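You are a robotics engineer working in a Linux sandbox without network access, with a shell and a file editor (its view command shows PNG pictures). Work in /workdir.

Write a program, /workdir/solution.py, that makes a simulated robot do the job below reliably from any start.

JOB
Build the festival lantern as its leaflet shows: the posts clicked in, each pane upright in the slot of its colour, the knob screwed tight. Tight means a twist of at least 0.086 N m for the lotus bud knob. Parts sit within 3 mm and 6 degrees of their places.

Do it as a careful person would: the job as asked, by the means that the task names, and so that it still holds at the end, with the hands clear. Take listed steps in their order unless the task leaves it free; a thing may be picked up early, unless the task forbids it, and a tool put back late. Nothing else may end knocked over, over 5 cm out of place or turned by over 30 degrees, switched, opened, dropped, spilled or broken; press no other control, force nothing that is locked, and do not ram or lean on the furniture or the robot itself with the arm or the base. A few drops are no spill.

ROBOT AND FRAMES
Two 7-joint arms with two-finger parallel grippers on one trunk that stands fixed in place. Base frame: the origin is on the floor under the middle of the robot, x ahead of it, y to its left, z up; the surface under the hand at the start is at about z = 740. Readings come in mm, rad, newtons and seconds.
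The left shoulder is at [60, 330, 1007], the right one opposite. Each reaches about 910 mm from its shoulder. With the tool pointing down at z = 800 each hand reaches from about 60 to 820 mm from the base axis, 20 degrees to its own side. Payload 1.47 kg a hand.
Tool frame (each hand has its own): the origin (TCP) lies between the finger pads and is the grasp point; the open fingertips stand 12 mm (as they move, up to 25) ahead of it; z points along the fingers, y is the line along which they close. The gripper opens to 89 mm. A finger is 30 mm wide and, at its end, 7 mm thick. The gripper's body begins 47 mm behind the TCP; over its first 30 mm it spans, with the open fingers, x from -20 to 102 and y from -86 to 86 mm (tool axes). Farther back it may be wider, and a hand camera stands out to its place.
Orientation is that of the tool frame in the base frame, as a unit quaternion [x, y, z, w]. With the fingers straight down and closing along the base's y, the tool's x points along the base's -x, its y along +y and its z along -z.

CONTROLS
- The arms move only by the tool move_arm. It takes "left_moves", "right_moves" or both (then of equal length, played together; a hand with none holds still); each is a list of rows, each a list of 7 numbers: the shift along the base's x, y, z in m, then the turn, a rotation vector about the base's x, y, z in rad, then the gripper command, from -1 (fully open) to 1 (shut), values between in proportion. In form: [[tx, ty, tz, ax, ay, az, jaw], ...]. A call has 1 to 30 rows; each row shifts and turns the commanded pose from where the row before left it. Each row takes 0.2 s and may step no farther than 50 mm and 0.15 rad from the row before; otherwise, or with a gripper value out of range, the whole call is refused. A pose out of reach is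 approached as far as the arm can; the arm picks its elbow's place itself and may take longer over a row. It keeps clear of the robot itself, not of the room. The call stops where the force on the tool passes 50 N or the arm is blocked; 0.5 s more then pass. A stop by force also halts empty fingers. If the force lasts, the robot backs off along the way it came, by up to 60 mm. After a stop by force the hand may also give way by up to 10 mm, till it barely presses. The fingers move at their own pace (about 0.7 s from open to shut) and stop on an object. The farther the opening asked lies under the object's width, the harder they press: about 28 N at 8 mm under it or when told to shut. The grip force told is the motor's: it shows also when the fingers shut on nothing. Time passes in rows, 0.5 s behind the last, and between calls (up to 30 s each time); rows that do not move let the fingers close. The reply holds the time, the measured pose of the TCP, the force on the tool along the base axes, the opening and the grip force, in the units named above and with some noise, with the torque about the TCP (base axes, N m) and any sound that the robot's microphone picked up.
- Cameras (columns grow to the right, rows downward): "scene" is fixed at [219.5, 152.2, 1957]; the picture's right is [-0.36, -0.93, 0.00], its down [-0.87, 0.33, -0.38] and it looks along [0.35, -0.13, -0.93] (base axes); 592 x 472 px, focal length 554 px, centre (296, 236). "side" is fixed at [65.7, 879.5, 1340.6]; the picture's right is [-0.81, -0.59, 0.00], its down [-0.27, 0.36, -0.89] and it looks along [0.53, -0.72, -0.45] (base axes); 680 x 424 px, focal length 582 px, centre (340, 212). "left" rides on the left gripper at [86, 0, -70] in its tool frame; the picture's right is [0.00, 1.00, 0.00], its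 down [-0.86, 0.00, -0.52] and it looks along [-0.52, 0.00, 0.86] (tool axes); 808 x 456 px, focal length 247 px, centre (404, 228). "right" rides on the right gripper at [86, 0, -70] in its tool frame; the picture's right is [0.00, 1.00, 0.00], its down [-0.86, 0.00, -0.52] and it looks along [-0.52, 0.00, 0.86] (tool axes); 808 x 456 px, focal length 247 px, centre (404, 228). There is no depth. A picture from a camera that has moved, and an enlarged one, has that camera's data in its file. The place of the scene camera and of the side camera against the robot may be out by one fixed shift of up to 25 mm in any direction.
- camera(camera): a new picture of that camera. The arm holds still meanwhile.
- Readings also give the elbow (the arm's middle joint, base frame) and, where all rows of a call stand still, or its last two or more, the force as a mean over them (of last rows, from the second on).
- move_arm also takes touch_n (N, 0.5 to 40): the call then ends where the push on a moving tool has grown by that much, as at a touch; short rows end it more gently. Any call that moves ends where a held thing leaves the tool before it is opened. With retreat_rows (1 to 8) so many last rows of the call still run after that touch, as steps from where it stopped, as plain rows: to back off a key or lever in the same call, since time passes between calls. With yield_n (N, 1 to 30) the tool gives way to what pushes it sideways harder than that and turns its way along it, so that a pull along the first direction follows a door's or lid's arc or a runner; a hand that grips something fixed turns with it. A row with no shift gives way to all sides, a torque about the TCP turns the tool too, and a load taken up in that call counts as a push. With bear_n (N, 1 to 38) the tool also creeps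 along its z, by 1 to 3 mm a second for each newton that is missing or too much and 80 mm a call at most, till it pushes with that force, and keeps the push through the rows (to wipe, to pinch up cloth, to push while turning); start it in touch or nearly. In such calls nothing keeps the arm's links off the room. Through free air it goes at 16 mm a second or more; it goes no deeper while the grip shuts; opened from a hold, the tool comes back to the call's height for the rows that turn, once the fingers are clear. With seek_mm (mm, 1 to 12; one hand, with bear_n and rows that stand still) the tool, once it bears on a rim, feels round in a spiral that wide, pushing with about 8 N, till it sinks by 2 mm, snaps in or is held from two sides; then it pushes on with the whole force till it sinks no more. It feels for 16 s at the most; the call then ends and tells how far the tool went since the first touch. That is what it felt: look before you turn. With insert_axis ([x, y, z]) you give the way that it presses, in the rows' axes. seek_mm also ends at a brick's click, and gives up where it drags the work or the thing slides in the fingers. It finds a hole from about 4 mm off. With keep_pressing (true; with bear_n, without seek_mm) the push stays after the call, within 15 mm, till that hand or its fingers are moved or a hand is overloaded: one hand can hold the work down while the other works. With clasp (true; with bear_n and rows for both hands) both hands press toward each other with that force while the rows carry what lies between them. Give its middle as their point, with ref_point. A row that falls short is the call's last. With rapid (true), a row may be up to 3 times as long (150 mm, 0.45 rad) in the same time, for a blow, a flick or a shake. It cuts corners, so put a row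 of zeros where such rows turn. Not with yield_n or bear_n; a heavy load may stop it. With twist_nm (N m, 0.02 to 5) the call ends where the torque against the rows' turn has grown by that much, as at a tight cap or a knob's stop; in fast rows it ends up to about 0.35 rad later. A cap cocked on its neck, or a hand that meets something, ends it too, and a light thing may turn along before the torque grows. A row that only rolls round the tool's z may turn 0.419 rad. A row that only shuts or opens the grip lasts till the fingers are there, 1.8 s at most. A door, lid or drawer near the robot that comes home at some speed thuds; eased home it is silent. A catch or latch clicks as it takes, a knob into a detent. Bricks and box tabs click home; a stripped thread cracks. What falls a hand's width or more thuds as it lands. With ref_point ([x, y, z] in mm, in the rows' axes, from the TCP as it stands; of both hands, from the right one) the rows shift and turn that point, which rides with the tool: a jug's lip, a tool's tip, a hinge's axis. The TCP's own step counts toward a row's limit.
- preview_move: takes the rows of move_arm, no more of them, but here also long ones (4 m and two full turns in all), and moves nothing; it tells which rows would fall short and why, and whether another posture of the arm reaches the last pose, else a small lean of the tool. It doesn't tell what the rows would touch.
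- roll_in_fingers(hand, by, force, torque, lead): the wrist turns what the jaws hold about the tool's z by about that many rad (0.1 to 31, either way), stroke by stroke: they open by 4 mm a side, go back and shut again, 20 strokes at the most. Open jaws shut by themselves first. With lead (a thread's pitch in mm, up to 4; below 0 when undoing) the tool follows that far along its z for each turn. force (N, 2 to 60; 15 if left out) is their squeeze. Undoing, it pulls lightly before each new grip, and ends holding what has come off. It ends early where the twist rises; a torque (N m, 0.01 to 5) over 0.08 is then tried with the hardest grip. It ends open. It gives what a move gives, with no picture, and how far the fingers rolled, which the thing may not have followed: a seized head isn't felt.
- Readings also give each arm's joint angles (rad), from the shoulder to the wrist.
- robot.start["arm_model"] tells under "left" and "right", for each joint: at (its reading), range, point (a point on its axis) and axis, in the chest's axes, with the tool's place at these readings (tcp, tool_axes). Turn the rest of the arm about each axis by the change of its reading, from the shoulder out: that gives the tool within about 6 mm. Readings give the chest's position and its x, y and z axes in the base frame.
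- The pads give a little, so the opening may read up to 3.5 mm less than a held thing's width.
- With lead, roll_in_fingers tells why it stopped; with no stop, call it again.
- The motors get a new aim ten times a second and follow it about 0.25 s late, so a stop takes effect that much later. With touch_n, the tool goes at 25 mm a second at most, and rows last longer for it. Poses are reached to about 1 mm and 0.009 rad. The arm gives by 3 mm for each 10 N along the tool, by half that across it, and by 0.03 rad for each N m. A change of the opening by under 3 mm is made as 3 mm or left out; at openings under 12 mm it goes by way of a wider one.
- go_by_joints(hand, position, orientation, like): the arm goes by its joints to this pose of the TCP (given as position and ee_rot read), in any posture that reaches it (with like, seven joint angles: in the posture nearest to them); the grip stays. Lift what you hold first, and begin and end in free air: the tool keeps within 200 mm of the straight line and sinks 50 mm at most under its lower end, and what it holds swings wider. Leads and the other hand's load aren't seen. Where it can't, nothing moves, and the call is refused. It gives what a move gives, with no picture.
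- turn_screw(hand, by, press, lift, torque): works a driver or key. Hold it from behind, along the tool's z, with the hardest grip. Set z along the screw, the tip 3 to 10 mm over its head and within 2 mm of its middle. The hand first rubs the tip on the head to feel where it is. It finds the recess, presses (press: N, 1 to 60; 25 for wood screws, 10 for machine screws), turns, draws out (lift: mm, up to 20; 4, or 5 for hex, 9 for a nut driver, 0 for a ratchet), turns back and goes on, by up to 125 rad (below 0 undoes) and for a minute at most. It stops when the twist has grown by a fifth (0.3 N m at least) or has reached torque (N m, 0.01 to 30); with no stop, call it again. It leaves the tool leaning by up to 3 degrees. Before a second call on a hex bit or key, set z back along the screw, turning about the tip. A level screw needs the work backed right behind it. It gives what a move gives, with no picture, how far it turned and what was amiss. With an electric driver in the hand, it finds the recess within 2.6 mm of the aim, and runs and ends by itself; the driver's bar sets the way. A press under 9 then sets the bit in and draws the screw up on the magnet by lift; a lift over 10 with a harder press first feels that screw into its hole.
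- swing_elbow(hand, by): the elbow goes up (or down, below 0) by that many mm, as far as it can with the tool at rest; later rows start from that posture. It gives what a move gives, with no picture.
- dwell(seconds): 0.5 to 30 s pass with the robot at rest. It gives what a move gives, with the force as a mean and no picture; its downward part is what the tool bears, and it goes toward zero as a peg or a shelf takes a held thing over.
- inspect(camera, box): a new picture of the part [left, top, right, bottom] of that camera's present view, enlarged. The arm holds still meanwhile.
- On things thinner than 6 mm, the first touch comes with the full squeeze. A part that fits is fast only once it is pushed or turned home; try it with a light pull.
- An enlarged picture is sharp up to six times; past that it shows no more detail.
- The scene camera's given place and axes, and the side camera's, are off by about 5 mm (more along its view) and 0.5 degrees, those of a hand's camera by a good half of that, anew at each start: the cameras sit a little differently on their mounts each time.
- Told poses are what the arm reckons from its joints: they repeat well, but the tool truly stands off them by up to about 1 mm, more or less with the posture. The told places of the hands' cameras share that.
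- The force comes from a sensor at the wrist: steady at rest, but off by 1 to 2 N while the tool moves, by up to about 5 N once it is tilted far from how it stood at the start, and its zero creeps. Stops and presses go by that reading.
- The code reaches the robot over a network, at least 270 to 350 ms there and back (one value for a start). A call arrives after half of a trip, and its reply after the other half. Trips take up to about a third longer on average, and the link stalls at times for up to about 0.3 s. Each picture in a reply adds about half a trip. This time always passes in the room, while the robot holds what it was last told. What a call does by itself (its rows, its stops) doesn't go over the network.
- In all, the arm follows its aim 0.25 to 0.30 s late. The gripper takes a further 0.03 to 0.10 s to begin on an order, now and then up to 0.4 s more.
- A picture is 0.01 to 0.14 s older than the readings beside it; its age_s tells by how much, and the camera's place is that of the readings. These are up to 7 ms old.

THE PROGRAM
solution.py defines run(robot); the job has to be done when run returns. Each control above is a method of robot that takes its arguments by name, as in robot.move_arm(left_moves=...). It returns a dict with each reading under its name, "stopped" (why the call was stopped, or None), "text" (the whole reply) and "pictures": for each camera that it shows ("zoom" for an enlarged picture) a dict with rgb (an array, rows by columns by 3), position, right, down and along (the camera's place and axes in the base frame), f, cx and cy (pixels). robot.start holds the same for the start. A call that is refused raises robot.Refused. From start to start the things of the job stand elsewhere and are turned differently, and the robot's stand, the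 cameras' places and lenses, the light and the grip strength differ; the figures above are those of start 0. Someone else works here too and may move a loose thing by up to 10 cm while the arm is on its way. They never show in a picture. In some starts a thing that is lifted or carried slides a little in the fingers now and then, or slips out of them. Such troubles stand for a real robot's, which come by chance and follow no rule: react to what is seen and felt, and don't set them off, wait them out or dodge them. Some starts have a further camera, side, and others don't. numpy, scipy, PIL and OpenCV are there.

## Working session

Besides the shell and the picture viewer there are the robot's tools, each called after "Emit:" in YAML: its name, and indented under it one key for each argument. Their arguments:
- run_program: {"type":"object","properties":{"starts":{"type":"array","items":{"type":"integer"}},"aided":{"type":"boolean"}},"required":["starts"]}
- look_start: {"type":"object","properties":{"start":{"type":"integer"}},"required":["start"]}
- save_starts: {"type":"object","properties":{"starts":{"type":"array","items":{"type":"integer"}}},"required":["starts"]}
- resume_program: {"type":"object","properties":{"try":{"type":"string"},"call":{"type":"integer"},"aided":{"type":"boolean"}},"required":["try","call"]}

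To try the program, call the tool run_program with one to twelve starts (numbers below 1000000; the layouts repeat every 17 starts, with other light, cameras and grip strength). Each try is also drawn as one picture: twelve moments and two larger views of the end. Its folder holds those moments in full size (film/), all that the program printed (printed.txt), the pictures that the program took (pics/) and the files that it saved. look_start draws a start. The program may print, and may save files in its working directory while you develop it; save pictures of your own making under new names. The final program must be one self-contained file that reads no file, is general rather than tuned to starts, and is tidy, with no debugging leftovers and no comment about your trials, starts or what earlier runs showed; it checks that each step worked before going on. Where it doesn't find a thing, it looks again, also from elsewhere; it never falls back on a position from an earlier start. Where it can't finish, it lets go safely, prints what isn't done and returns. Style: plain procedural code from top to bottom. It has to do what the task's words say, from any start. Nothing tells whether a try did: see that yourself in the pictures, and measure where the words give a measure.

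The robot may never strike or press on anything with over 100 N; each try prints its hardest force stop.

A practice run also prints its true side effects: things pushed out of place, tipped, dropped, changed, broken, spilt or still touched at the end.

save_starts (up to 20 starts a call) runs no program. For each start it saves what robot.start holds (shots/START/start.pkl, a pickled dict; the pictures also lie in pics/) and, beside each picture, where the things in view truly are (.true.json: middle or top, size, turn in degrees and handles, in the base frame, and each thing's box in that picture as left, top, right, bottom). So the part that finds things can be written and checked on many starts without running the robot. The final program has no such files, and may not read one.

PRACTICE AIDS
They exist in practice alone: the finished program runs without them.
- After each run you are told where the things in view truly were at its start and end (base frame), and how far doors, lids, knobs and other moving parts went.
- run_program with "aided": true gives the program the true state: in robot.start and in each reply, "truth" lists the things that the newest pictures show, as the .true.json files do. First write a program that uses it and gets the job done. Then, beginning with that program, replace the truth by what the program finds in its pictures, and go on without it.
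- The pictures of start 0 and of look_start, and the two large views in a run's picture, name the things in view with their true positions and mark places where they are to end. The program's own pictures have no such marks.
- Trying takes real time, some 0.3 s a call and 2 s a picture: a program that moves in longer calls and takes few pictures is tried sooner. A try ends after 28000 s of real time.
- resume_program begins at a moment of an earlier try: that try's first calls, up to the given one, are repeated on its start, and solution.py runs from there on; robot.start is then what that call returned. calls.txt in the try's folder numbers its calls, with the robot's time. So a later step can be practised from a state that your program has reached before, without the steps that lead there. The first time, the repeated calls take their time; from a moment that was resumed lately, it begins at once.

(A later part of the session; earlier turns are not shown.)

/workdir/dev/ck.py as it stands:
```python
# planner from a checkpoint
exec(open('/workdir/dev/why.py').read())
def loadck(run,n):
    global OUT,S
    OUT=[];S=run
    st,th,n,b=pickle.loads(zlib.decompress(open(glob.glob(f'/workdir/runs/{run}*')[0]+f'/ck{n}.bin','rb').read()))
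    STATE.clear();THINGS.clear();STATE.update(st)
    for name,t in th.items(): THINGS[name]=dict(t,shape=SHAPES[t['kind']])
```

```bash
cd /workdir; cat src/60_move.py src/70_plan.py
```

```text
# ---------------------------------------------------------------- moving

def is_gripped(hand, grip):
    """Whether the fingers press on something about as wide as the grip has it."""
    width = STATE[hand + "_width"]
    return STATE[hand + "_grasp_force"] > 3 and max(grip["width"] - 5, 1) < width < grip["width"] + 4


def still_holds(hand, grip):
    """Whether something still keeps the fingers from the opening asked."""
    return STATE["opening"][hand] + 1.2 < STATE[hand + "_width"] < grip["width"] + 4


def note(reply):
    """Takes in a reply's readings; what a hand holds goes along with it, unless it slipped out."""
    STATE.update({key: value for key, value in reply.items() if key != "pictures"})
    for hand in HANDS:
        for thing in riders(hand):
            set_pose(thing, compose(tool_pose(hand), thing["in hand"]))
            if not still_holds(hand, thing["grip"]):
                thing.update(host=None, lost=True)


def force_on(hand):
    return vec(*STATE[hand + "_contact_force"])


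def play(hand, poses, **options):
    """Leads the hand's aim through the poses, a row for each. False if it was stopped."""
    jaw = float(np.clip(1 - 2 * STATE["opening"][hand] / OPEN, -1, 1))
    for first in range(0, len(poses), 30):
        rows = []
        for position, axes in poses[first:first + 30]:
            aim = STATE["aim"][hand]
            rows.append([*((position - aim[0]) / 1000).tolist(),
                         *turn_of(axes @ aim[1].T).round(6).tolist(), jaw])
            STATE["aim"][hand] = position, axes
        note(STATE["robot"].move_arm(**{hand + "_moves": rows}, **options))
        if STATE["stopped"]:
            STATE["aim"][hand] = tool_pose(hand)
            return False
    return True


def stand_still(hand, rows=1, **options):
    return play(hand, [STATE["aim"][hand]] * rows, **options)


def set_opening(hand, width):
    STATE["opening"][hand] = width
    stand_still(hand)


def straight(start, end, step=40.0):
    """Poses along the straight way between two poses that are turned much alike."""
    rotation = turn_of(end[1] @ start[1].T)
    count = int(max(norm(end[0] - start[0]) / step, norm(rotation) / 0.12)) + 1
    return [(start[0] + t * (end[0] - start[0]), turn(t * rotation) @ start[1])
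            for t in np.arange(1, count + 1) / count]


def swept(hand, start, end, step):
    """Poses between any two. The hand goes round the shoulder, and the tool's lean and roll
    change apart, so that neither shoulder nor wrist flips."""
    ends = []
    for pose in (start, end):
        bearing, lean, roll = split_axes(hand, pose)
        ends.append(np.r_[(pose[0] - shoulder(hand)) @ spin(bearing), bearing, lean, roll])
    change = ends[1] - ends[0]
    length = norm(change[:3]) + abs(change[3]) * max(norm(end[:2]) for end in ends)
    angle = abs(change[3] + change[7]) + norm(change[4:7]) * (1 + 0.5 * abs(change[3]))
    count = int(max(length, 330 * angle, 165 * abs(change[7])) / step) + 1
    return [(shoulder(hand) + spin(p[3]) @ p[:3], spin(p[3]) @ turn(p[4:7]) @ tool_axes(p[7]))
            for p in ends[0] + np.outer(np.arange(1, count + 1) / count, change)]


def go(hand, goal, **options):
    """A short straight move, steered by where the hand really is."""
    now, aim = tool_pose(hand), STATE["aim"][hand]
    end = aim[0] + goal[0] - now[0], goal[1] @ now[1].T @ aim[1]
    return play(hand, straight(aim, end), **options)


def off_goal(hand, goal):
    """How far the hand is from a pose, with its turn taken at an arm of 100 mm."""
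    now = tool_pose(hand)
    return max(norm(now[0] - goal[0]), 100 * norm(turn_of(now[1] @ goal[1].T)))


def eased(hand, goal):
    """A goal drawn a little toward the hand: the joints stick, so full corrections overshoot."""
    error = goal[0] - tool_pose(hand)[0]
    return shifted(goal, -np.clip(0.6 * error, -0.35, 0.35))


def go_exactly(hand, goal, within=0.8, **options):
    for _ in range(3):
        if off_goal(hand, goal) > within and not go(hand, eased(hand, goal), **options):
            return False
    return off_goal(hand, goal) < 3


def clearances(hand, tree, poses, width, load):
    """The room round hand, arm and load at each pose; far below zero where it is out of reach."""
    joints, strain = postures(hand, poses)
    if strain.max() > 1.03:
        return np.full(len(poses), -99.0)
    gaps = arm_gaps(tree, hand, joints)
    for k, pose in enumerate(poses):
        gaps[k] = min(gaps[k], hand_gap(tree, pose, width), *table_gaps(pose, width))
        if len(load):
            points = carry(pose, load)
            gaps[k] = min(gaps[k], load_gap(tree, points), points[:, 2].min() - TABLE)
    return gaps


def raised(hand, pose, height, by_leaning):
    """The pose lifted to a height and, to stay in reach there, drawn in or leant outward."""
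    pose = shifted(pose, max(height - pose[0][2], 0) * UP)
    outward = spin(split_axes(hand, pose)[0]) @ vec(1, 0, 0)
    options = [(pose[0], turn(0.08 * k * np.cross(outward, UP)) @ pose[1]) if by_leaning
               else shifted(pose, -15 * k * outward) for k in range(12)]
    return options[np.argmin(np.maximum(postures(hand, options)[1], 0.85))]


def plan_route(hand, goal):
    """The poses to pass on a clear way to the goal, the lowest such way; None without one."""
    start = tool_pose(hand)
    held = [member for thing in riders(hand) for member in family(thing)]
    load = carry(invert(start), skin_of(held))
    load, tree = load[thinned(len(load), 500)], obstacles(hand, held)
    width = STATE[hand + "_width"] if held else STATE["opening"][hand]
    at_ends = [max(clearances(hand, tree, [pose], width, load)[0], 1) for pose in (start, goal)]
    lowest, best = min(start[0][2], goal[0][2]), (0.0, None)
    for height, by_leaning in [(0, False), *itertools.product(range(860, 1200, 45), (False, True))]:
        if 0 < height < lowest + 15:
            continue
        stops = [raised(hand, pose, height, by_leaning) for pose in (start, goal) if height]
        stops = [start, *stops, goal]
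        poses = [pose for a, b in zip(stops, stops[1:]) for pose in swept(hand, a, b, 14)]
        positions = np.array([pose[0] for pose in poses])
        wanted = np.min([0.75 * gap + 0.12 * norm(positions - end[0])
                         for gap, end in zip(at_ends, (start, goal))], axis=0).clip(max=22)
        share = (clearances(hand, tree, poses, width, load) / wanted).min()
        if share >= 1:
            return stops[1:]
        best = max(best, (share, stops[1:]), key=lambda pair: pair[0])
    return best[1] if best[0] > 0.4 else None


def follow_route(hand, goal):
    """Takes the hand to a pose by a clear way. False if it did not get there."""
    stops = plan_route(hand, goal)
    if stops is None:
        return False
    poses = []
    for start, end in zip([STATE["aim"][hand]] + stops, stops):
        poses += swept(hand, start, end, 40) + [end]
    if not play(hand, poses):
        return False
    if off_goal(hand, goal) > 4:
        STATE["aim"][hand] = tool_pose(hand)
    return go_exactly(hand, goal, 1.5)


def parking_pose(hand):
    return vec(420, SIDE[hand] * 700, 1040), tool_axes(SIDE[hand] * 0.8)


def drift(hand):
    """How far each joint is from the elbow-up posture that the plans count on."""
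    return np.abs(postures(hand, [tool_pose(hand)])[0][0] - STATE[hand + "_joint angles"])


def is_wound_up(hand):
    """Whether shoulder or wrist have turned over, or the wrist is so straight that it may."""
    off = drift(hand)
    return off[0] > 0.9 or off[4] > 1.2 or STATE[hand + "_joint angles"][5] < 0.3


def park(hand):
    """Takes the hand out of the way of the other and of the cameras, and unwinds its arm."""
    goal = parking_pose(hand)
    if off_goal(hand, goal) > 10 and not follow_route(hand, goal) and STATE["stopped"]:
        return False
    if norm(tool_pose(hand)[0] - goal[0]) < 200 and (drift(hand).max() > 0.4
                                                     or off_goal(hand, goal) > 10):
        go_by_joints(hand, goal)
    return off_goal(hand, goal) < 10


def travel(hand, goal):
    """Takes the hand to a pose, by way of its parking place where the arm must be unwound."""
    if not riders(hand) and norm(goal[0] - tool_pose(hand)[0]) > 100 and is_wound_up(hand):
        park(hand)
    if follow_route(hand, goal):
        return True
    return (not STATE["stopped"] and is_wound_up(hand) and park(hand)
            and follow_route(hand, goal))


def go_by_joints(hand, goal):
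    """Brings the arm to a pose in free air, in the elbow-up posture."""
    like = postures(hand, [goal])[0][0]
    try:
        note(STATE["robot"].go_by_joints(
            hand=hand, position=goal[0].tolist(), like=like.tolist(),
            orientation=Rotation.from_matrix(goal[1]).as_quat().tolist()))
    except STATE["robot"].Refused:
        return False
    STATE["aim"][hand] = tool_pose(hand)
    return off_goal(hand, goal) < 10


def take_stock(robot):
    """Sets up the state from the robot's start."""
    STATE.clear()
    THINGS.clear()
    draw_shapes()
    note(robot.start)
    read_arm_model(robot.start)
    STATE.update({"robot": robot, "gains": {}, "opening": dict.fromkeys(HANDS, OPEN),
                  "aim": {hand: tool_pose(hand) for hand in HANDS},
                  "mounts": dict.fromkeys(robot.start["pictures"], ORIGIN)})
    STATE["first views"] = {camera: make_view(camera, picture)
                            for camera, picture in robot.start["pictures"].items()}


# ---------------------------------------------------------------- choosing grips

BACK = 65.0   # how far behind its grip the hand waits and looks

# Where round parts are held: the width there, the height, the lowest that the fingers may come,
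# how deep and how far aside the part lies on the pads, a cost, and the tilts of the tool.
ROUND_GRIPS = {
    "lamp": [(30, 22, 10.5, (22, 13), 0, 0.0, (45, 35, 55, 65, 75, 90)),
             (5, 70, 59, (8,), 0, 1.5, (45, 55, 65))],
    "drum": [(54, 27, 4, (22, 13), 0, 0.0, (0, 20, 35, 50, 62, 72, 90)),
             (54, 46, 4, (7,), 0, 1.0, (30, 35, 40, 45, 50, 58, 65)),
             (14, 55, 51, (3,), -12, 3.0, (40, 45, 50, 58, 65))],
    "post": [(12, 115, 60, (22,), 0, 0.0, (0, 15, 30, 45, 90))],
    "frame": [(32, 18, 9, (22, 13), 0, 0.0, (0, 15, 30, 45, 60))],
    "roof": [(36, 36, 30.5, (22, 13), 0, 0.0, (0, 15, 30, 45, 60))],
}
# The tilts at which the knob is taken where it lies; the first and last can stand it up.
KNOB_TILTS = (-30, 90, -90, 75, -75, 105, -105, -60, 120, -120, -45, 135, 60)


def make_grip(point, yaw, tilt, deep, aside, width, cost):
    """A grip that has a point of the thing on the pads, so deep behind their ends and so aside."""
    axes = tool_axes(yaw * DEG, tilt * DEG)
    return {"pose": (point - axes @ vec(aside, 0, fingertip(width) - deep), axes), "tilt": tilt,
            "width": width, "opening": width + (12 if width < 10 else 15), "cost": cost}


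def grips_of(kind):
    """The ways to hold a kind of thing, in its own frame, the surest first."""
    grips = []
    if kind == "base":
        for tilt in (0, 30, -30, 45, -45):
            lowest = PLATE + 3 + 15 * math.sin(abs(tilt) * DEG)
            point = carry(SLOTS[0], vec(0, 0, lowest - PLATE))
            grips.append(make_grip(point, 120, tilt, 0, 0, 14.8, abs(tilt) / 100))
    elif kind == "pane":
        for tilt in (0, 15, -15, 30, -30):
            grips.append(make_grip(vec(0, 0, 106), 0, tilt, 17, 0, 5, abs(tilt) / 40))
        grips.append(dict(make_grip(vec(0, 0, 109), 0, 0, 8, 0, 5, 0.9), opening=12.3))
        for tilt, deep in ((20, 15), (35, 15), (50, 15), (65, 12), (90, 1.5)):
            grips.append(make_grip(vec(0, 0, 98), 90, tilt, deep, 0, 59, 0.6 + tilt / 100))
    elif kind == "knob":
        grips.append(make_grip(20 * UP, 0, 0, 16, 0, 26.6, 0))
        for k, tilt in enumerate(KNOB_TILTS):
            lean = abs(90 - abs(tilt)) * DEG
            deep = 11.1 / (math.sin(lean) + math.cos(lean))
            aside = np.sign(tilt * (90 - abs(tilt))) * (15 - deep)
            grips.append(make_grip(19.3 * UP, 0, tilt, deep, aside, 26.6, 0.1 + 0.03 * k))
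    else:
        yaws = (0, 20, 40) if SHAPES[kind]["fold"] else (0,)
        for width, height, lowest, depths, aside, cost, tilts in ROUND_GRIPS[kind]:
            for tilt, yaw, deep in itertools.product(tilts, yaws, depths):
                if tilt < 40 and deep < depths[0]:
                    continue
                deep = min(deep, width / 2 - 1.5) if tilt == 90 else deep
                floor = lowest + deep * math.cos(tilt * DEG) + (15 + aside) * math.sin(tilt * DEG)
                grips.append(make_grip(max(height, floor) * UP, yaw, tilt, deep, aside, width,
                                       cost + 0.15 * tilts.index(tilt) + 5 / deep))
    return sorted(grips, key=lambda grip: grip["cost"])


def backed(tool, distance=BACK):
    return shifted(tool, -distance * tool[1][:, 2])


def best_stance(hand, tree, thing, pose, rise, grip, angles=None):
    """The easiest way to have this grip on a thing at a pose, which may be any of those that look
    alike: its cost and that turn of the thing. There must be room to rise and to back off."""
    fold, near, tools = thing["shape"]["fold"] or 96, [], []
    for angle in angles or np.arange(fold) * 2 * math.pi / fold:
        tool = compose((pose[0], pose[1] @ spin(angle)), grip["pose"])
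        if tool[1][2, 2] < 0.1 and norm(carry(tool, vec(0, 0, -247)) - shoulder(hand)) < 735:
            tips, body = table_gaps(tool, grip["width"])
            near += [(angle, tool)] * bool(tips > 1 and body > 8)
    for angle, tool in (near[k] for k in thinned(len(near), 30)):
        _, lean, roll = split_axes(hand, tool)
        cost = 0.15 * abs(roll) + 0.8 * abs(lean[0]) + 1.5 * max(lean[1], 0)
        if lean[1] < 0.65 and abs(lean[0]) < 1.0:
            tools.append((cost, angle, [tool, shifted(tool, rise * UP), backed(tool)]))
    if not tools:
        return math.inf, 0.0
    joints, strain = postures(hand, [pose for _, _, poses in tools for pose in poses])
    strain, best = strain.reshape(-1, 3).max(1), (math.inf, 0.0)
    costs = np.array([cost for cost, _, _ in tools]) + 1.5 * strain ** 3
    for k in np.argsort(costs):
        if strain[k] > 1 or costs[k] >= best[0]:
            continue
        tool, risen, behind_it = tools[k][2]
        arm = arm_gaps(tree, hand, joints[3 * k:3 * k + 3]).min()
        gap = hand_gap(tree, tool, grip["opening"]) if arm > 4 else 0
        if gap > 1.5:
            gap = min(gap, hand_gap(tree, risen, grip["width"]) if rise else gap,
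                      *(hand_gap(tree, backed(tool, back), grip["opening"]) for back in (30, BACK)))
        if gap > 1.5:
            cost = costs[k] + 0.12 * max(8 - gap, 0) + 0.05 * max(25 - arm, 0)
            best = min(best, (cost, tools[k][1]))
    return best


def best_hop(thing, start, end, known):
    """The cheapest hand and grip that serve at two stations: (cost, hand, grip, turn, turn)."""
    best = (math.inf,)
    for (g, grip), hand in itertools.product(enumerate(grips_of(thing["kind"])), HANDS):
        cost, turns = grip["cost"] + 0.8 * thing["failures"].count((hand, grip["cost"])), []
        for station in (start, end):
            key = id(station), hand, g
            if cost >= best[0] or abs(grip["tilt"]) > station["steepest"]:
                break
            if hand not in known:
                known[hand] = obstacles(hand, family(thing), parked=True)
            if key not in known:
                known[key] = best_stance(hand, known[hand], thing, seat_pose(station),
                                         station["rise"], grip)
            cost += known[key][0]
            turns.append(known[key][1])
        if len(turns) == 2 and cost < best[0]:
            best = cost, hand, grip, *turns
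    return best


def free_spots(hand, thing):
    """Two clear spots of the table in easy reach of the hand, away from where the lantern grows."""
    skin = skin_of(known_things(family(thing)))
    spots = grid(range(300, 720, 15), range(-555, 556, 15))
    room = np.minimum(cKDTree(skin[:, :2]).query(spots)[0], norm(spots - SITE[:2]) - 150)
    merit = ((room - thing["shape"]["radius"]).clip(max=110)
             - 0.4 * np.abs(norm(spots - shoulder(hand)[:2]) - 480)
             - 0.1 * np.abs(spots[:, 1] - shoulder(hand)[1]))
    first = spots[merit.argmax()]
    second = spots[(merit - 1000 * (norm(spots - first) < 130)).argmax()]
    return [spot for spot in (first, second)
            if room[(spots == spot).all(1)] > thing["shape"]["radius"] + 15]


def make_station(host, seat, entry, rise, size, short=1.5, foot=0.0, steepest=180):
    """A seat on a host. A part meets it at the height entry and is clear of all at rise. Its own
    mouth is foot over its origin; size is half the joint's width. A touch that comes short of the
    seat by less than short counts as being in. steepest limits the tilt of the grip."""
    return {"host": host, "seat": seat, "entry": entry, "rise": rise, "size": size, "foot": foot,
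            "mouth": entry + foot, "short": short, "steepest": steepest}


def table_station(pose):
    """A place on the table; a thing is lowered there till it or a finger touches."""
    return make_station(None, pose, 0, 30, 0, 30.0)


def holder_station(holder, seat):
    return make_station(holder, seat, 16.5, 28, 42 if holder == "rack" else 20, 2.0)


def seat_pose(station):
    if station["host"] is None:
        return station["seat"]
    return compose(THINGS[station["host"]]["pose"], station["seat"])


def way_stations(thing):
    """Places where a thing may be put down, to be taken again by another grip."""
    if thing["kind"] in ("pane", "post"):
        holder, seats = ("rack", RACK_SLOTS) if thing["kind"] == "pane" else ("block", BLOCK_HOLES)
        taken = [rider["pose"][0] for rider in riders(holder)]
        return [holder_station(holder, seat) for seat in seats
                if all(norm(carry(THINGS[holder]["pose"], seat[0]) - p) > 15 for p in taken)]
    stations = []
    for hand, (position, axes) in itertools.product(HANDS, resting_poses(thing["kind"])):
        for spot in free_spots(hand, thing):
            bearing = heading(spot - shoulder(hand)[:2])
            for yaw in (0,) if is_upright((position, axes)) else (1.8, -1.8):
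                height = position[2] + 5 * is_upright((position, axes))
                stations.append(table_station((vec(*spot, height), spin(bearing + yaw) @ axes)))
    return stations


def plan_move(thing, goals):
    """The first hop of the cheapest way to one of the goals: (station, hand, grip, turn, turn)."""
    here, known = make_station(None, thing["pose"], 0, rise_of(thing), 0), {}

    def onward(start, hops):
        """The cost of the best way on from a station in so many hops, with its first hop."""
        best = math.inf, None
        for station in goals if hops == 1 else stations:
            cost, *hop = best_hop(thing, start, station, known)
            if hops > 1 and cost < best[0]:
                cost += 1.5 + onward(station, hops - 1)[0]
            if cost < best[0]:
                best = cost, (station, *hop)
        return best

    best = onward(here, 1)
    if best[0] > 4:
        stations = way_stations(thing)
        best = min(best, onward(here, 2), key=lambda way: way[0])
        if best[0] > 7:
            best = min(best, onward(here, 3), key=lambda way: way[0])
    return best[1]


def plan_slide(thing, spot):
    """The hand, grip and turn with which a thing is best slid to a spot, unturned."""
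    best, way = (math.inf, None, None, 0.0), straight(thing["pose"], (spot, thing["pose"][1]), 70)
    for hand in HANDS:
        tree = obstacles(hand, family(thing), parked=True)
        whole = obstacles(hand, parked=True)
        for grip, angle in itertools.product(grips_of(thing["kind"]), np.arange(6) * 60 * DEG):
            cost = grip["cost"] + best_stance(hand, whole, thing, thing["pose"], 0, grip, [angle])[0]
            if cost < best[0]:
                cost += max(best_stance(hand, tree, thing, pose, 0, grip, [angle])[0] for pose in way)
            if cost < best[0]:
                best = cost, hand, grip, angle
    return best[1:]


def rise_of(thing):
    """How far a thing must be drawn straight up to be free."""
    return thing["station"]["rise"] if thing["host"] else 12
```

```bash
cd /workdir; cat src/80_handle.py src/90_job.py
```

```text
# ---------------------------------------------------------------- taking things

def find_again(root, hand, view):
    """Fits a loose thing in a close view; if it is not there, looks for it round about."""
    if view is not None:
        there = settle_on(root, view, [root["pose"]], 10, 0.08)
        if there and evidence(firm_family(root), [view])[0] > 0.75 or settle_anyhow(root, view):
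            return True
    for camera in (hand, *fixed_cameras()):
        if find(root, photo(camera), middle_of(root), 150):
            return True
    for member in family(root):
        member["lost"] = True
    return False


def look_at(thing, hand):
    """Measures a thing from the hand that waits by it. False if it is no longer about there."""
    root, before = root_of(thing), middle_of(thing)
    view = photo(hand, room_round([thing], 20 if root is thing else 45))
    if not find_again(root, hand, view) or view is None or norm(middle_of(thing) - before) > 12:
        return False
    for pane in riders(root["name"]) if thing["kind"] == "pane" else []:
        if pane["kind"] == "pane" and norm(pane["pose"][0] - thing["pose"][0]) < 45:
            find_lean(pane, [view])
    if root is not thing:
        fit([view], [in_holder(thing)], (3, 2, 1.5, 1.0, 0.7))
    if not borne_out([thing], [view]):
        thing.update(host=None, lost=True)
    return not thing["lost"]


def centred(pose, thing, grip):
    """A thing's pose in the tool frame after the fingers have shut on it."""
    point = carry(pose, carry(grip["pose"], vec(0, 0, 12)))
    closing = pose[1] @ grip["pose"][1][:, 1]
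    if thing["kind"] in ("pane", "base"):
        rotation = align(closing, vec(0, 1, 0))
    else:
        rotation = align(pose[1][:, 2], unit(pose[1][:, 2] * (1, 0, 1)))
    return shifted(pivoted(pose, rotation, point), -point[1] * vec(0, 1, 0))


def let_go(hand, opening):
    """Opens the fingers and draws them back."""
    for thing in riders(hand):
        thing["host"] = None
    set_opening(hand, opening)
    return go(hand, backed(tool_pose(hand)))


def grasp(thing, hand, grip, angle):
    """Goes to a thing, looks at it and shuts the fingers on it. False if they hold nothing."""
    on_thing = compose((vec(0, 0, 0), spin(angle)), grip["pose"])
    STATE["opening"][hand] = grip["opening"]
    if not (park(other_hand(hand)) and travel(hand, backed(compose(thing["pose"], on_thing)))
            and look_at(thing, hand)):
        return False
    tool = compose(thing["pose"], on_thing)
    if off_goal(hand, backed(tool)) > 25 \
            or hand_gap(obstacles(hand, family(thing)), tool, grip["opening"]) < 0.7:
        return False
    free = force_on(hand)
    if go_exactly(hand, backed(tool, BACK - 5), 1.5) and go(hand, tool, touch_n=5) \
            and go_exactly(hand, tool, touch_n=5) and norm(force_on(hand) - free) < 4:
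        set_opening(hand, max(grip["width"] - (3 if thing["kind"] == "drum" else 9), 0))
        if is_gripped(hand, grip):
            planned = thing["pose"][0], thing["pose"][1] @ spin(angle)
            in_hand = centred(compose(invert(tool_pose(hand)), planned), thing, grip)
            thing.update({"host": hand, "grip": grip,
                          "in hand": (in_hand[0], in_hand[1] @ spin(-angle))})
            return True
    let_go(hand, grip["opening"])
    return False


def take(thing, hand, grip, angle):
    """Grasps a thing and draws it straight out of where it stands."""
    rise, host = rise_of(thing), thing["host"]
    if not grasp(thing, hand, grip, angle):
        return False
    start = STATE["aim"][hand]
    if not go(hand, shifted(tool_pose(hand), rise * UP), touch_n=6) and thing["host"] == hand:
        play(hand, straight(STATE["aim"][hand], start))
        let_go(hand, grip["opening"])
        thing["host"] = host
    return thing["host"] == hand


# ---------------------------------------------------------------- watching a joint

def height_over(thing, station):
    return thing["pose"][0][2] - seat_pose(station)[0][2]


def joint_of(station):
    """Points that enclose the place where a thing meets its seat."""
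    reach = (-station["size"], station["size"])
    return seat_pose(station)[0] + grid(reach, reach, (-8, 8)) + station["mouth"] * UP


def watch(hand, thing, station):
    """Takes the free hand to where its camera best shows the held thing go into its seat.

    The holding hand's camera can't tell well how the thing lies between the pads."""
    seat, held = seat_pose(station)[0], tool_pose(thing["host"])
    cloud, height = obstacles(hand).data, height_over(thing, station)
    tree = cKDTree(np.vstack([cloud, cloud - height * UP, cloud + BACK * UP]))
    bearing, poses = heading(seat - shoulder(hand)), []
    for around, away, level, lean, roll in grid(span(2.0, 0.4), (230, 320), (930, 1020, 1110),
                                                (0.45, 0.85), (-1.4, 0, 1.4)):
        toward = spin(bearing + around)[:, 0]
        poses.append((vec(*(seat - away * toward)[:2], level),
                      turn(lean * np.cross(toward, UP)) @ tool_axes(bearing + roll)))
    joints, strain = postures(hand, poses)
    skin = skin_of([thing])
    skin = np.r_[skin[thinned(len(skin), 30)], joint_of(station) + height * UP]
    lens, others, ranked = lens_of(hand), known_things(family(thing)), []
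    wrists = arm_links(hand, joints)[0][:, 4]
    own_side = (SIDE[hand] * wrists[:, 1] > 40) & (wrists[:, 0] > 130)
    for k in np.flatnonzero((strain < 0.8) & own_side & (arm_gaps(tree, hand, joints) > 40)):
        view = lens_at(lens, poses[k])
        seen = in_sight(view, np.r_[skin, skin - height * UP], others).reshape(2, -1).mean(1)
        ray = middle_of(thing) - height * UP - view["told"][0]
        merit = seen[0] * (0.3 + seen[1]) * (0.4 + abs(unit(ray) @ held[1][:, 1]))
        if seen[0] > 0.4:
            awkward = max(0.15 - joints[k, 1], 0) + max(0.5 - joints[k, 5], 0) + strain[k] ** 3
            ranked.append((norm(ray) / 1500 + 0.4 * awkward - merit, k))
    roomy = (k for _, k in sorted(ranked) if hand_gap(tree, poses[k], OPEN) > 35)
    STATE["opening"][hand] = OPEN
    return any(travel(hand, poses[k]) for k in itertools.islice(roomy, 6))


def in_fingers(thing, play):
    """A held thing, free to slide and turn on the pads, as fit takes it."""
    twist = 3 if thing["kind"] in ("frame", "roof") else 1
    return thing, pivot_of(thing), freedom(play * vec(1.5, 0.3, 1.5), play * vec(0.5, 2.5, twist),
                                           tool_pose(thing["host"])[1])


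def fit_held(thing, root, views, play):
    fit(views, [in_fingers(thing, play), resting(root, 2.0)])
    return merit_of(thing, views), thing["pose"], root["pose"], [view["error"] for view in views]


def look_at_joint(thing, station, watchers):
    """Measures the held thing and what it goes into, in the same pictures. False if either is
    not as it should be. Only a watching camera can tell if the thing slid in the fingers."""
    hand, root = thing["host"], root_of(THINGS[station["host"]])
    views = [photo(hand), photo(hand, joint_of(station))]
    views += [photo(camera, np.r_[room_round([thing], 35), joint_of(station)])
              for camera in watchers]
    views = [view for view in views if view]
    set_pose(root, at_rest(root, root["pose"]))
    starts = thing["pose"], root["pose"]
    best = fit_held(thing, root, views, 1.0 if watchers else 0.1)
    if watchers and not matches(root, views):
        set_pose(root, starts[1])
        search(root, views, 8, 0.05)
        best = fit_held(thing, root, views, 1.0)
    if watchers:
        set_pose(thing, starts[0])
        search(thing, views[-len(watchers):], 28, 0.6)
        slid = fit_held(thing, root, views, 1.0)
        best = slid if slid[0] > best[0] + 0.03 else best
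    set_pose(root, best[2])
    set_pose(thing, best[1])
    for view, error in zip(views, best[3]):
        view["error"] = error
    if matches(thing, views):
        thing["in hand"] = compose(invert(tool_pose(hand)), thing["pose"])
    if not matches(root, views):
        set_pose(root, starts[1])
        find_again(root, hand, None)
        return False
    return matches(thing, views)


def matches(thing, views):
    """Whether each view that shows enough of a thing has its edges where they should be."""
    found = [evidence(firm_family(thing), [view]) for view in views]
    return all(count < 40 or edges > 0.6 for edges, _, count in found)


# ---------------------------------------------------------------- joining things

def tool_over(thing, station, angle, height):
    """The tool's pose that has the held thing so high over its seat."""
    position, axes = seat_pose(station)
    return compose((position + height * UP, axes @ spin(angle)), invert(thing["in hand"]))


def off_line(thing, station, goal):
    """How far aside the held thing's joint is from where it would be with the tool at the goal."""
    joint = seat_pose(station)[0] + (height_over(thing, station) + station["foot"]) * UP
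    change = compose(goal, invert(tool_pose(thing["host"])))
    twist = abs(turn_of(change[1])[2]) * station["size"] if thing["shape"]["fold"] else 0
    return norm((carry(change, joint) - joint)[:2]) + 0.5 * twist


def enter(thing, station, angle, aside, free):
    """Eases the held thing into the mouth of its seat in small steps, each of which also
    corrects it sideways. False if it meets the rim."""
    hand, entry, height = thing["host"], station["entry"], height_over(thing, station)
    for step in range(20):
        goal = shifted(tool_over(thing, station, angle, height), aside)
        waiting = 0.6 < height - entry < 3.2 and step < 10 and off_line(thing, station, goal) > 0.35
        down = 0.3 if waiting else min(2.0, max(1.3, height - entry - 2.5))
        go(hand, shifted(eased(hand, goal), -down * UP))
        if thing["host"] != hand:
            return False
        height = height_over(thing, station)
        if height < max(entry - 3, station["short"]) or (force_on(hand) - free)[2] > 2.5:
            break
    return height < max(entry - 2, station["short"])


def lower(thing, station):
    """Lowers the held thing till it meets something, and harder if it sticks on the way in.
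    False if it does not get to its seat."""
    hand = thing["host"]
    for push in (3, 5, 8):
        drop, aim = height_over(thing, station) + 8, STATE["aim"][hand]
        play(hand, straight(aim, shifted(aim, -drop * UP), 2.0), touch_n=push)
        if thing["host"] != hand or height_over(thing, station) < station["short"]:
            return thing["host"] == hand
    return False


def insert(thing, station, angle):
    """Brings the held thing down from over its seat and in. Where it meets the rim, it is
    lifted and tried a little aside, best the way that the rim pushed it."""
    hand, aside = thing["host"], 0 * UP
    go_exactly(hand, tool_over(thing, station, angle, height_over(thing, station)), 1.5)
    free = force_on(hand)
    if not (go(hand, tool_over(thing, station, angle, station["entry"] + 7), touch_n=5)
            and thing["host"] == hand and look_at_joint(thing, station, [])):
        return False
    for guess in ring_of(1.0, 0, 5)[[0, 2, 4, 1, 3]]:
        if enter(thing, station, angle, aside, free):
            return lower(thing, station)
        push = (force_on(hand) - free) * (1, 1, 0)
        aside = aside + 0.8 * unit(push) if norm(push) > 1 else seat_pose(station)[1] @ guess
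        go(hand, shifted(tool_pose(hand), 4 * UP))
        if thing["host"] != hand or norm(force_on(hand) - free) > 3:
            break
    return False


def put(thing, station, angle):
    """Carries the held thing to a station and lowers it in. It is still held when this ends."""
    hand = thing["host"]
    for _ in range(3):
        grip = dict(thing["grip"], pose=invert(thing["in hand"]))
        cost, better = best_stance(hand, obstacles(hand, family(thing), parked=True), thing,
                                   seat_pose(station), station["rise"], grip)
        angle = better if cost < math.inf else angle
        if not (park(other_hand(hand)) and thing["host"] == hand
                and travel(hand, tool_over(thing, station, angle, station["rise"]))
                and thing["host"] == hand):
            return False
        if station["host"] is None:
            return lower(thing, station)
        seat = seat_pose(station)[0]
        watchers = [other_hand(hand)] if watch(other_hand(hand), thing, station) else fixed_cameras()
        if thing["host"] == hand and look_at_joint(thing, station, watchers) \
                and norm(seat_pose(station)[0] - seat) < 12 \
                and insert(thing, station, angle):
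            return True
        if thing["host"] != hand:
            return False
        go(hand, shifted(tool_pose(hand),
                         max(station["rise"] - height_over(thing, station), 0) * UP))
        if thing["host"] != hand or THINGS[station["host"]]["lost"]:
            return False
    return False


def press(post, station):
    """Pushes the held post straight down, a little harder each time, till it clicks."""
    hand = post["host"]
    (position, axes), aim, free = tool_pose(hand), STATE["aim"][hand], force_on(hand)[2]
    clicked = False
    for _ in range(25):
        push = force_on(hand)[2] - free
        if clicked or push > 45.5 or post["host"] != hand:
            break
        down = min(4.0, (47 - push) / 1.5)
        moved = go(hand, (vec(*position[:2], tool_pose(hand)[0][2] - down), axes))
        clicked = "snap" in STATE["text"] or "click" in STATE["text"]
        if not moved:
            return clicked
    play(hand, straight(STATE["aim"][hand], (vec(*aim[0][:2], tool_pose(hand)[0][2]), aim[1])))
    return clicked


def knob_gap(station):
    """How high the knob stands over its seat, as both hands see it. None if it is not there."""
    knob = THINGS["knob"]
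    set_pose(knob, seat_pose(station))
    views = [view for view in (photo(hand, room_round([knob], 35)) for hand in HANDS) if view]
    fit(views, [resting(THINGS["base"], 2.0)])
    set_pose(knob, seat_pose(station))
    shifts = np.outer(np.arange(-1, 12, 0.5), UP)
    scores = sum(sweep(knob, view, shifts, [0 * UP], 1.0, 150, 250) for view in views)
    set_pose(knob, shifted(knob["pose"], shifts[scores.argmax()]))
    return shifts[scores.argmax(), 2] if borne_out([knob], views) else None


def screw(knob, station):
    """Turns the held knob down its thread till it is tight on the roof."""
    hand = knob["host"]
    by, over_knob = 20, shifted(tool_pose(hand), -knob["pose"][0])
    for _ in range(8):
        note(STATE["robot"].roll_in_fingers(hand=hand, by=by, force=15, torque=TWIST,
                                            lead=math.copysign(1, by)))
        STATE["aim"][hand], STATE["opening"][hand] = tool_pose(hand), knob["grip"]["opening"]
        tight = by > 0 and "torque asked" in str(STATE["stopped"])
        stand_still(hand)
        gap = knob_gap(station)
        if gap is None or tight and gap < 2:
            return gap is not None
        by = -7 if tight else 20
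        go_exactly(hand, shifted(over_knob, knob["pose"][0]), touch_n=5)
    return False


def stand_free(pane, hand):
    """Opens the fingers round a pane, at first only a little. It has play in its slot and may
    tip; then it is taken again and set down a little to the other side."""
    home, aside = tool_pose(hand), 0.0
    across = home[1][:, 1]
    for tries_left in range(11, -1, -1):
        for opening in (10.5, 17):
            STATE["opening"][hand] = opening
            stand_still(hand, 6)
        views = [photo(hand, room_round([pane], 10))]
        find_lean(pane, views)
        fit(views, [in_holder(pane)])
        lean = pane["pose"][1][:, 2] @ across
        if abs(lean) < 1.9 * DEG or not tries_left:
            break
        aside = np.clip(aside - math.copysign(0.3, lean), -0.6, 0.6)
        set_opening(hand, 0)
        for rise in (2.0, -0.3):
            go(hand, shifted(home, aside * across + rise * UP))


def sits_at(thing, station):
    """Whether a thing is known to sit in a station's seat; a pane may yet lean there."""
    if thing["lost"] or thing["station"] is not station or thing["host"] != station["host"]:
        return False
    off = norm(thing["pose"][0] - seat_pose(station)[0])
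    return off < 4 if thing["kind"] == "pane" else off < 2.5 and lean_of(thing) < 4.5 * DEG


def release(thing, station, hand):
    """Lets go of a thing at its station and checks with both cameras that it sits right."""
    thing.update(host=station["host"], station=station, lost=False)
    if thing["kind"] == "pane" and station["host"] == "base":
        stand_free(thing, hand)
    let_go(hand, max(thing["grip"]["opening"], STATE["opening"][hand]))
    if station["host"] is None:
        set_pose(thing, at_rest(thing, thing["pose"]))
        return look_at(thing, hand) and is_upright(thing["pose"]) == is_upright(station["seat"])
    views = [view for view in (photo(camera, room_round([thing], 45))
                               for camera in (hand, other_hand(hand))) if view]
    return fit_seated(thing, station, views) and sits_at(thing, station)


def has_tipped(pane):
    return lean_of(pane) > 3 * DEG


def straighten(pane):
    """Sets a pane upright that has tipped against a rail of its slot."""
    for _ in range(4):
        if pane["lost"] or not has_tipped(pane):
            break
        here = make_station(None, pane["pose"], 0, 0, 0)
        cost, *hop = best_hop(pane, here, here, {})
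        if cost < math.inf and grasp(pane, *hop[:3]):
            hand, (foot, axes) = hop[0], pane["pose"]
            go_exactly(hand, pivoted(tool_pose(hand), align(axes[:, 2], UP), foot), touch_n=8)
            release(pane, pane["station"], hand)
        elif cost < math.inf:
            pane["failures"].append((hop[0], hop[1]["cost"]))
    return not pane["lost"] and not has_tipped(pane)


# ---------------------------------------------------------------- the job

def put_back(thing, start):
    """Frees the hand of a thing that could not be put where it should go."""
    hand = thing["host"]
    for station in [start] * (start["host"] is None) + way_stations(thing)[:3]:
        if thing["host"] == hand and put(thing, station, 0.0):
            release(thing, station, hand)
    return thing["host"] != hand


def bring(thing, goals, finish=None):
    """Brings a thing to one of the goals, by way of other places if it takes another grip.
    finish is what remains to be done there before the hand lets go."""
    for _ in range(10):
        refresh()
        if not find_lost():
            return False
        if not finish and any(sits_at(thing, goal) for goal in goals):
            return True
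        hop = plan_move(thing, goals)
        if hop is None:
            return False
        station, hand, grip, angle, end_angle = hop
        start = thing["station"] if thing["host"] else table_station(thing["pose"])
        thing["stations"] = [start, station]
        if take(thing, hand, grip, angle) and put(thing, station, end_angle):
            arrived = any(station is goal for goal in goals)
            finished = arrived and finish is not None and finish(thing, station)
            if release(thing, station, hand) and arrived and not finish or finished:
                return True
        else:
            thing["failures"].append((hand, grip["cost"]))
            if thing["host"] == hand and not put_back(thing, start):
                return False
    return False


def slide_base():
    """Draws the base along the table to where both hands reach all round it."""
    base = THINGS["base"]
    for _ in range(4):
        refresh()
        start = base["pose"][0]
        if max(norm((start - shoulder(hand))[:2]) for hand in HANDS) < 590:
            return True
        others = cKDTree(skin_of(known_things(family(base)))[:, :2])
        spots = SITE + grid(span(100, 10), span(60, 10), [0])
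        way = start + np.linspace(0.2, 1, 9)[:, None, None] * (spots - start)
        room = others.query(way[..., :2])[0] - 108
        far = np.max([norm((spots - shoulder(hand))[:, :2]) for hand in HANDS], axis=0)
        merit = (0.3 * room[-1].clip(max=50) - far.clip(min=560) - 0.1 * norm(spots - start)
                 - 1000 * (room.min(0) < min(6, others.query(start[:2])[0] - 109)))
        spot = spots[merit.argmax()]
        if norm(spot - start) < 12:
            return True
        hand, grip, angle = plan_slide(base, spot)
        if hand is None:
            return False
        if grasp(base, hand, grip, angle):
            aim = STATE["aim"][hand]
            shift = (spot - base["pose"][0]) * (1, 1, 0) + 0.5 * UP
            play(hand, straight(aim, shifted(aim, shift), 10))
            let_go(hand, grip["opening"])
            set_pose(base, at_rest(base, base["pose"]))
            look_at(base, hand)
    return False


def stand_knob():
    knob = THINGS["knob"]
    spots = [station for station in way_stations(knob) if is_upright(station["seat"])]
    return bring(knob, spots)


def set_panes_upright():
    """Looks the panes over, and straightens those that have tipped, till all stand."""
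    for _ in range(4):
        look_over_panes()
        tipped = [pane for pane in of_kind("pane") if has_tipped(pane)]
        if not tipped:
            return True
        for pane in tipped:
            straighten(pane)
    return False


def build():
    """The leaflet's steps in their order. Gives what is left undone."""
    if not survey():
        return "finding the parts"
    stand_knob()
    if not bring(THINGS["lamp"], [make_station("base", (PLATE * UP, LEVEL), 7.6, 26, 28)]):
        return "the lamp"
    if not bring(THINGS["drum"], [make_station("lamp", (38 * UP, LEVEL), 18, 72, 32, 2.5, foot=38)]):
        return "the shadow drum"
    slide_base()
    sockets = [make_station("base", socket, 13.6, 145, 20, 3.0, steepest=0) for socket in SOCKETS]
    sockets.sort(key=lambda socket: -norm(seat_pose(socket)[0] - shoulder("left")))
    for socket in sockets:
        post = min(of_kind("post"), key=lambda post: (post["host"] == "base",
                                                      norm(post["pose"][0] - shoulder("left"))))
        if not bring(post, [socket], press):
            return "the posts"
    for colour in PANE_ORDER:
        pane = next(pane for pane in of_kind("pane") if pane["colour"] == colour)
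        slot = make_station("base", STATE["slots"][colour], 13.0, 148, 40)
        if not bring(pane, [slot]):
            return f"the {colour} pane"
        straighten(pane)
    if not set_panes_upright():
        return "the panes"
    if not bring(THINGS["frame"], [make_station("base", (142 * UP, LEVEL), 12, 24, 95)]):
        return "the top frame"
    if not bring(THINGS["roof"], [make_station("frame", (10 * UP, LEVEL), 32, 60, 110, 2.5, foot=22)]):
        return "the roof"
    if not bring(THINGS["knob"], [make_station("roof", (44 * UP, LEVEL), 10, 25, 25, 7.7, steepest=0)],
                 screw):
        return "the knob"
    return None


def run(robot):
    take_stock(robot)
    for hand in HANDS:
        go_by_joints(hand, parking_pose(hand))
    undone = build()
    for hand in HANDS:
        park(hand)
    print("The lantern is built." if undone is None else f"Not done: {undone} and what follows.")
```

```bash
cd /workdir; cat dev/log.py; cat mk.sh lg.sh build.sh; ls runs | tail -20; ls runs/023_start3 | head -30
```

```text
# ======== dev tail: logging, overlays, checkpoints
import pickle, zlib, base64, time as _time, traceback, os
np.set_printoptions(suppress=True, precision=1, linewidth=200)
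_L = {'f': None, 'd': 0, 'n': 0, 'pic': 0, 'truth': {}, 'brings': 0, 'skip': 0}
CHECKPOINT = globals().get('CHECKPOINT')
def log(*a):
    _L['f'].write(' ' * _L['d'] + ' '.join(str(x) for x in a) + '\n'); _L['f'].flush()
def _nm(x):
    if isinstance(x, dict):
        if 'name' in x: return x['name']
        if 'camera' in x: return 'view:' + x['camera']
        if 'tilt' in x: return f"grip{x['tilt']}/{x['width']}"
        if 'host' in x: return f"@{x['host']}"
        return '{}'
    if isinstance(x, tuple) and len(x) == 2 and isinstance(x[1], np.ndarray) and x[1].shape == (3, 3): return str(x[0])
    if isinstance(x, (list, tuple)): return '[' + ' '.join(_nm(y) for y in x[:6]) + ']'
    if isinstance(x, float): return f'{x:.2f}'
    if callable(x): return x.__name__
    return str(x)[:40]
class Logged:
    def __init__(s, r): s.r = r; s.start = r.start; s.Refused = r.Refused
    def __getattr__(s, name):
        def call(**k):
            try: rep = getattr(s.r, name)(**k)
            except s.r.Refused as e:
                log('REFUSED', name, e); raise
            _L['n'] += 1
            for t in rep.get('truth') or []: _L['truth'][t['name'] + (str(np.round(np.array(t['centre'][:2]) / 25)) if 'post' in t['name'] else '')] = t
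            if name in ('camera', 'inspect'):
                STATE['truth'] = rep.get('truth'); return rep
            h = k.get('hand') or ('left' if 'left_moves' in k else 'right')
            opt = {a: b for a, b in k.items() if not a.endswith('_moves') and a not in ('hand', 'like', 'position', 'orientation')}
            extra = [l for l in rep['text'].split('\n') if not l.startswith(('left_', 'right_', 'time', 'chest', 'truth', 'left joints', 'right joints'))]
            log(f"#{_L['n']} t{rep['time']:.0f} {name if name != 'move_arm' else ''} {h[0]}{len(k.get(h + '_moves', []))}", opt or '', np.array(rep[h + '_position']), 'F', np.array(rep[h + '_contact_force']), 'T', (np.array(rep[h + '_torque']) * 1000).round().astype(int), 'w', rep[h + '_width'], rep[h + '_grasp_force'], rep['stopped'] or '', ' | '.join(extra)[:700])
            return rep
        return call
def _trace(name):
    f = globals()[name]
    def g(*a, **k):
        log('>', name, *[_nm(x) for x in a]); _L['d'] += 1; t0 = _time.process_time()
        try: r = f(*a, **k)
        finally: _L['d'] -= 1
        dt = _time.process_time() - t0
        log('<', name, _nm(r), f'({dt:.0f}s)' if dt > 2 else ''); return r
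    g.__name__ = name; globals()[name] = g
def _overlay(view, things):
    im = np.clip(view['rgb'][:, :, ::-1], 0, 255).astype(np.uint8).copy()
    P, n = edges_in_sight(view, things, 500)
    for q in project(view, P): cv2.circle(im, tuple((q * 8).round().astype(int).tolist()), 6, (255, 255, 0), -1, cv2.LINE_AA, 3)
    return im
def _pose(t):
    p, a = t['pose']; return f"{t['name']} {p} yaw {heading(a[:, 0]) / DEG:.1f} z {a[:2, 2] / DEG}"
_fit = fit
_photo = photo
def photo(*a):
    v = _photo(*a)
    if v: v['call'] = _L['n']
    return v
def _snap(views, extra):
    st = {k: v for k, v in STATE.items() if k not in ('robot', 'first views', 'truth')}
    th = {n: {k: v for k, v in t.items() if k != 'shape'} for n, t in THINGS.items()}
    vs = [{k: x for k, x in v.items() if k not in ('rgb', 'maps')} for v in views]
    with open('snaps.bin', 'ab') as f: pickle.dump((_L['pic'] + 1, zlib.compress(pickle.dumps((st, th, vs, extra)))), f)
def fit(views, free, *a, **k):
    if _L.get('mute'): return _fit(views, free, *a, **k)
    _snap(views, ([(t['name'], p, w) for t, p, w in free], a))
    before = [t['pose'] for t, _, _ in free]; r = _fit(views, free, *a, **k); ids = []
    for v in views:
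        _L['pic'] += 1; ids.append(_L['pic'])
        if v['camera'] in HANDS or _L.get('all'):
            im = _overlay(v, [m for t, _, _ in free for m in family(t)]); cv2.putText(im, f"{_L['pic']} {v['camera']} #{_L['n']}", (5, 20), 0, .7, (0, 255, 255), 2)
            cv2.imwrite(f"f{_L['pic']:04d}.jpg", im, [1, 88])
    for (t, _, _), b in list(zip(free, before))[:2]:
        e = evidence([t], views)
        log('fit', ids, views[0]['camera'], _pose(t), 'moved', t['pose'][0] - b[0], f'{norm(turn_of(t["pose"][1] @ b[1].T)) / DEG:.1f}deg ev {e[0]:.2f} {e[1]:.2f} {e[2]}')
    return r
_sight = sight_base
def sight_base(c):
    _L['mute'] = 1; r = _sight(c); _L['mute'] = 0
    for v, seen, w in r: log('sight', c, _pose({'name': 'base', 'pose': compose(v['told'], seen)}))
    return r
_solve = solve_mounts
def solve_mounts(s):
    r = _solve(s); log('solved', _pose(THINGS['base']))
    for v, seen, w in s: log('  resid', v['camera'], _pose({'name': '', 'pose': compose(compose(v['told'], STATE['mounts'][v['camera']]), seen)}))
    return r
def _save(tag):
    st = {k: v for k, v in STATE.items() if k not in ('robot', 'first views', 'truth')}
    st['first views'] = {c: dict(v, rgb=np.zeros(v['rgb'].shape, np.uint8), maps={}) for c, v in STATE['first views'].items()}
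    th = {n: {k: v for k, v in t.items() if k != 'shape'} for n, t in THINGS.items()}
    open(f"ck{_L['n']}.bin", 'wb').write(zlib.compress(pickle.dumps((st, th, _L['n'], _L['brings'])), 9)); log('CHECKPOINT', _L['n'], tag)
def _step(name):
    f = globals()[name]
    def g(*a, **k):
        if _L['d']: return f(*a, **k)
        if _L['brings'] < _L['skip']:
            _L['brings'] += 1; return True
        _save(name + ' ' + ' '.join(_nm(x) for x in a[:1])); _L['brings'] += 1
        if _L['brings'] > globals().get('STOP_AFTER', 99): raise SystemExit
        t0 = STATE['time']; n0 = _L['n']; r = f(*a, **k)
        print(name if name != 'bring' else '', *[_nm(x) for x in a[:1]], 'ok' if r else 'FAILED', f"#{n0}-{_L['n']} {STATE['time'] - t0:.0f}s", end='; '); return r
    globals()[name] = g
for _n in 'survey find_lost calibrate read_colours bring slide_base stand_knob plan_move plan_slide take grasp look_at find_again find travel put look_at_joint watch insert enter straighten put_back lower press screw release stand_free set_panes_upright fit_seated find_seated let_go knob_gap look_over_panes'.split() + globals().get('MORE', []):
    if _n in globals(): _trace(_n)
for _n in ('survey', 'set_panes_upright', 'bring', 'slide_base', 'stand_knob', 'straighten'): _step(_n)
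_run = run; _stock = take_stock
def take_stock(robot):
    if not CHECKPOINT: return _stock(robot)
    st, th, n, b = pickle.loads(zlib.decompress(base64.b64decode(CHECKPOINT)))
    draw_shapes(); STATE.update(st); STATE['robot'] = robot; _L['n'] = n; _L['skip'] = b
    for name, t in th.items(): THINGS[name] = dict({'stations': []}, **t, shape=SHAPES[t['kind']])
    globals()['go_by_joints'] = lambda *a, _g=go_by_joints: _L['brings'] < b or _g(*a)
def run(robot):
    _L['f'] = open('log.txt', 'w'); t0 = _time.process_time()
    try: _run(Logged(robot))
    except SystemExit: pass
    except Exception: print(traceback.format_exc()[-900:]); log(traceback.format_exc())
    for t in THINGS.values(): log('END', _pose(t), t['host'], t['lost'], t['colour'])
    for c, m in STATE['mounts'].items(): log('mount', c, m[0], turn_of(m[1]) / DEG)
    print(f"cpu {_time.process_time() - t0:.0f}s calls {_L['n']} time {STATE['time']:.0f}")
#!/bin/bash
# mk.sh [RUN CALL] : dev build with logging; with RUN CALL embeds that checkpoint. env STOP=n stops before the n+1th step
cd /workdir; : > /tmp/ck.py
if [ -n "$1" ]; then echo "CHECKPOINT='$(base64 -w0 $(ls -d runs/$1*)/ck$2.bin)'" > /tmp/ck.py; fi
[ -n "$STOP" ] && echo "STOP_AFTER=$STOP" >> /tmp/ck.py
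./build.sh /tmp/ck.py dev/log.py $EXTRA
#!/bin/bash
# lg.sh RUN FROM TO : compact log between call numbers
awk -v a=$2 -v b=$3 'match($0,/#[0-9]+ t/){n=substr($0,RSTART+1,RLENGTH-3)+0} n>b{exit} n>=a' /workdir/runs/$1*/log.txt | grep -v "travel\|fit \[[0-9]*\] scene\|^ *[<>] find_lost\|^ *> \(find_again\|let_go\|plan_move\|take\|look_at\)\|^ *< \(find_again\|let_go\) True" | sed 's/stopped in row \([0-9]*\)[^:]*: \(.\{30\}\).*/STOP\1 \2/; s/{.touch_n.: \([0-9]*\)}/T\1/; s/^ *//; s/  */ /g; s/\[ /[/g' | cut -c1-${W:-125}
#!/bin/bash
# build.sh [dev file...]: solution.py = src + dev tails
cd /workdir; cat src/*.py "$@" > solution.py; python3 -m py_compile solution.py
017_start10
017_start12
017_start7
018_start0
018_start2
018_start7
019_start2
020_start2
020_start7
021_start2
021_start7
022_start2
022_start4
022_start7
023_start0
023_start10
023_start14
023_start3
023_start7
023_start9
calls.txt
ck121.bin
ck135.bin
ck176.bin
ck2.bin
ck213.bin
ck252.bin
ck291.bin
ck327.bin
ck364.bin
ck37.bin
ck397.bin
ck433.bin
ck53.bin
ck763.bin
ck802.bin
ck851.bin
ck87.bin
ck891.bin
ck895.bin
ck928.bin
ck962.bin
f0047.jpg
f0048.jpg
f0058.jpg
f0059.jpg
f0060.jpg
f0061.jpg
f0062.jpg
f0063.jpg
```

```bash
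cd /workdir; grep -n "CHECKPOINT\|^ *< \(bring\|straighten\|set_panes\|stand_free\|look_over\)" runs/023_start3/log.txt | head -80; grep "^END" runs/023_start3/log.txt | grep pane
```

```text
3:CHECKPOINT 2 survey 
133:CHECKPOINT 37 stand_knob 
188: < bring True (3s)
190:CHECKPOINT 53 bring lamp
273:< bring True (6s)
274:CHECKPOINT 87 bring drum
354:< bring True (4s)
355:CHECKPOINT 121 slide_base 
397:CHECKPOINT 135 bring post 2
488:< bring True (5s)
489:CHECKPOINT 176 bring post 1
574:< bring True (4s)
575:CHECKPOINT 213 bring post 4
663:< bring True (4s)
664:CHECKPOINT 252 bring post 3
752:< bring True (4s)
753:CHECKPOINT 291 bring post 6
837:< bring True (4s)
838:CHECKPOINT 327 bring post 5
924:< bring True (4s)
925:CHECKPOINT 364 bring pane 2
996:  < stand_free None 
1006:< bring True (5s)
1007:CHECKPOINT 397 straighten pane 2
1009:< straighten True 
1010:CHECKPOINT 397 bring pane 4
1086:  < stand_free None 
1096:< bring True (6s)
1097:CHECKPOINT 433 straighten pane 4
1099:< straighten True 
1100:CHECKPOINT 433 bring pane 1
1836:  < stand_free None 
1846:< bring True (87s)
1847:CHECKPOINT 763 straighten pane 1
1849:< straighten True 
1850:CHECKPOINT 763 bring pane 6
1928:  < stand_free None 
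1938:< bring True (5s)
1939:CHECKPOINT 802 straighten pane 6
1941:< straighten True 
1942:CHECKPOINT 802 bring pane 3
2028:  < stand_free None 
2038:< bring True (6s)
2039:CHECKPOINT 851 straighten pane 3
2041:< straighten True 
2042:CHECKPOINT 851 bring pane 5
2119:  < stand_free None 
2129:< bring True (6s)
2130:CHECKPOINT 891 straighten pane 5
2132:< straighten True 
2133:CHECKPOINT 891 set_panes_upright 
2140: < look_over_panes None 
2141:< set_panes_upright True 
2142:CHECKPOINT 895 bring frame
2222:< bring True (5s)
2223:CHECKPOINT 928 bring roof
2301:< bring True (5s)
2302:CHECKPOINT 962 bring knob
2410:< bring True (5s)
END pane 1 [539.3  -4.7 757.8] yaw -54.3 z [0.5 0.4] base False green
END pane 2 [421.  -17.2 758. ] yaw -114.3 z [0.1 0.1] base False orange
END pane 3 [ 491.4 -115.2  758.1] yaw -174.3 z [0.  0.6] base False red
END pane 4 [478.7  22.8 757.9] yaw -174.3 z [0.  0.6] base False blue
END pane 5 [426.9 -85.8 758.1] yaw 125.7 z [0.1 0.1] base False purple
END pane 6 [547.  -75.  757.9] yaw -114.3 z [0.1 0.1] base False yellow
```

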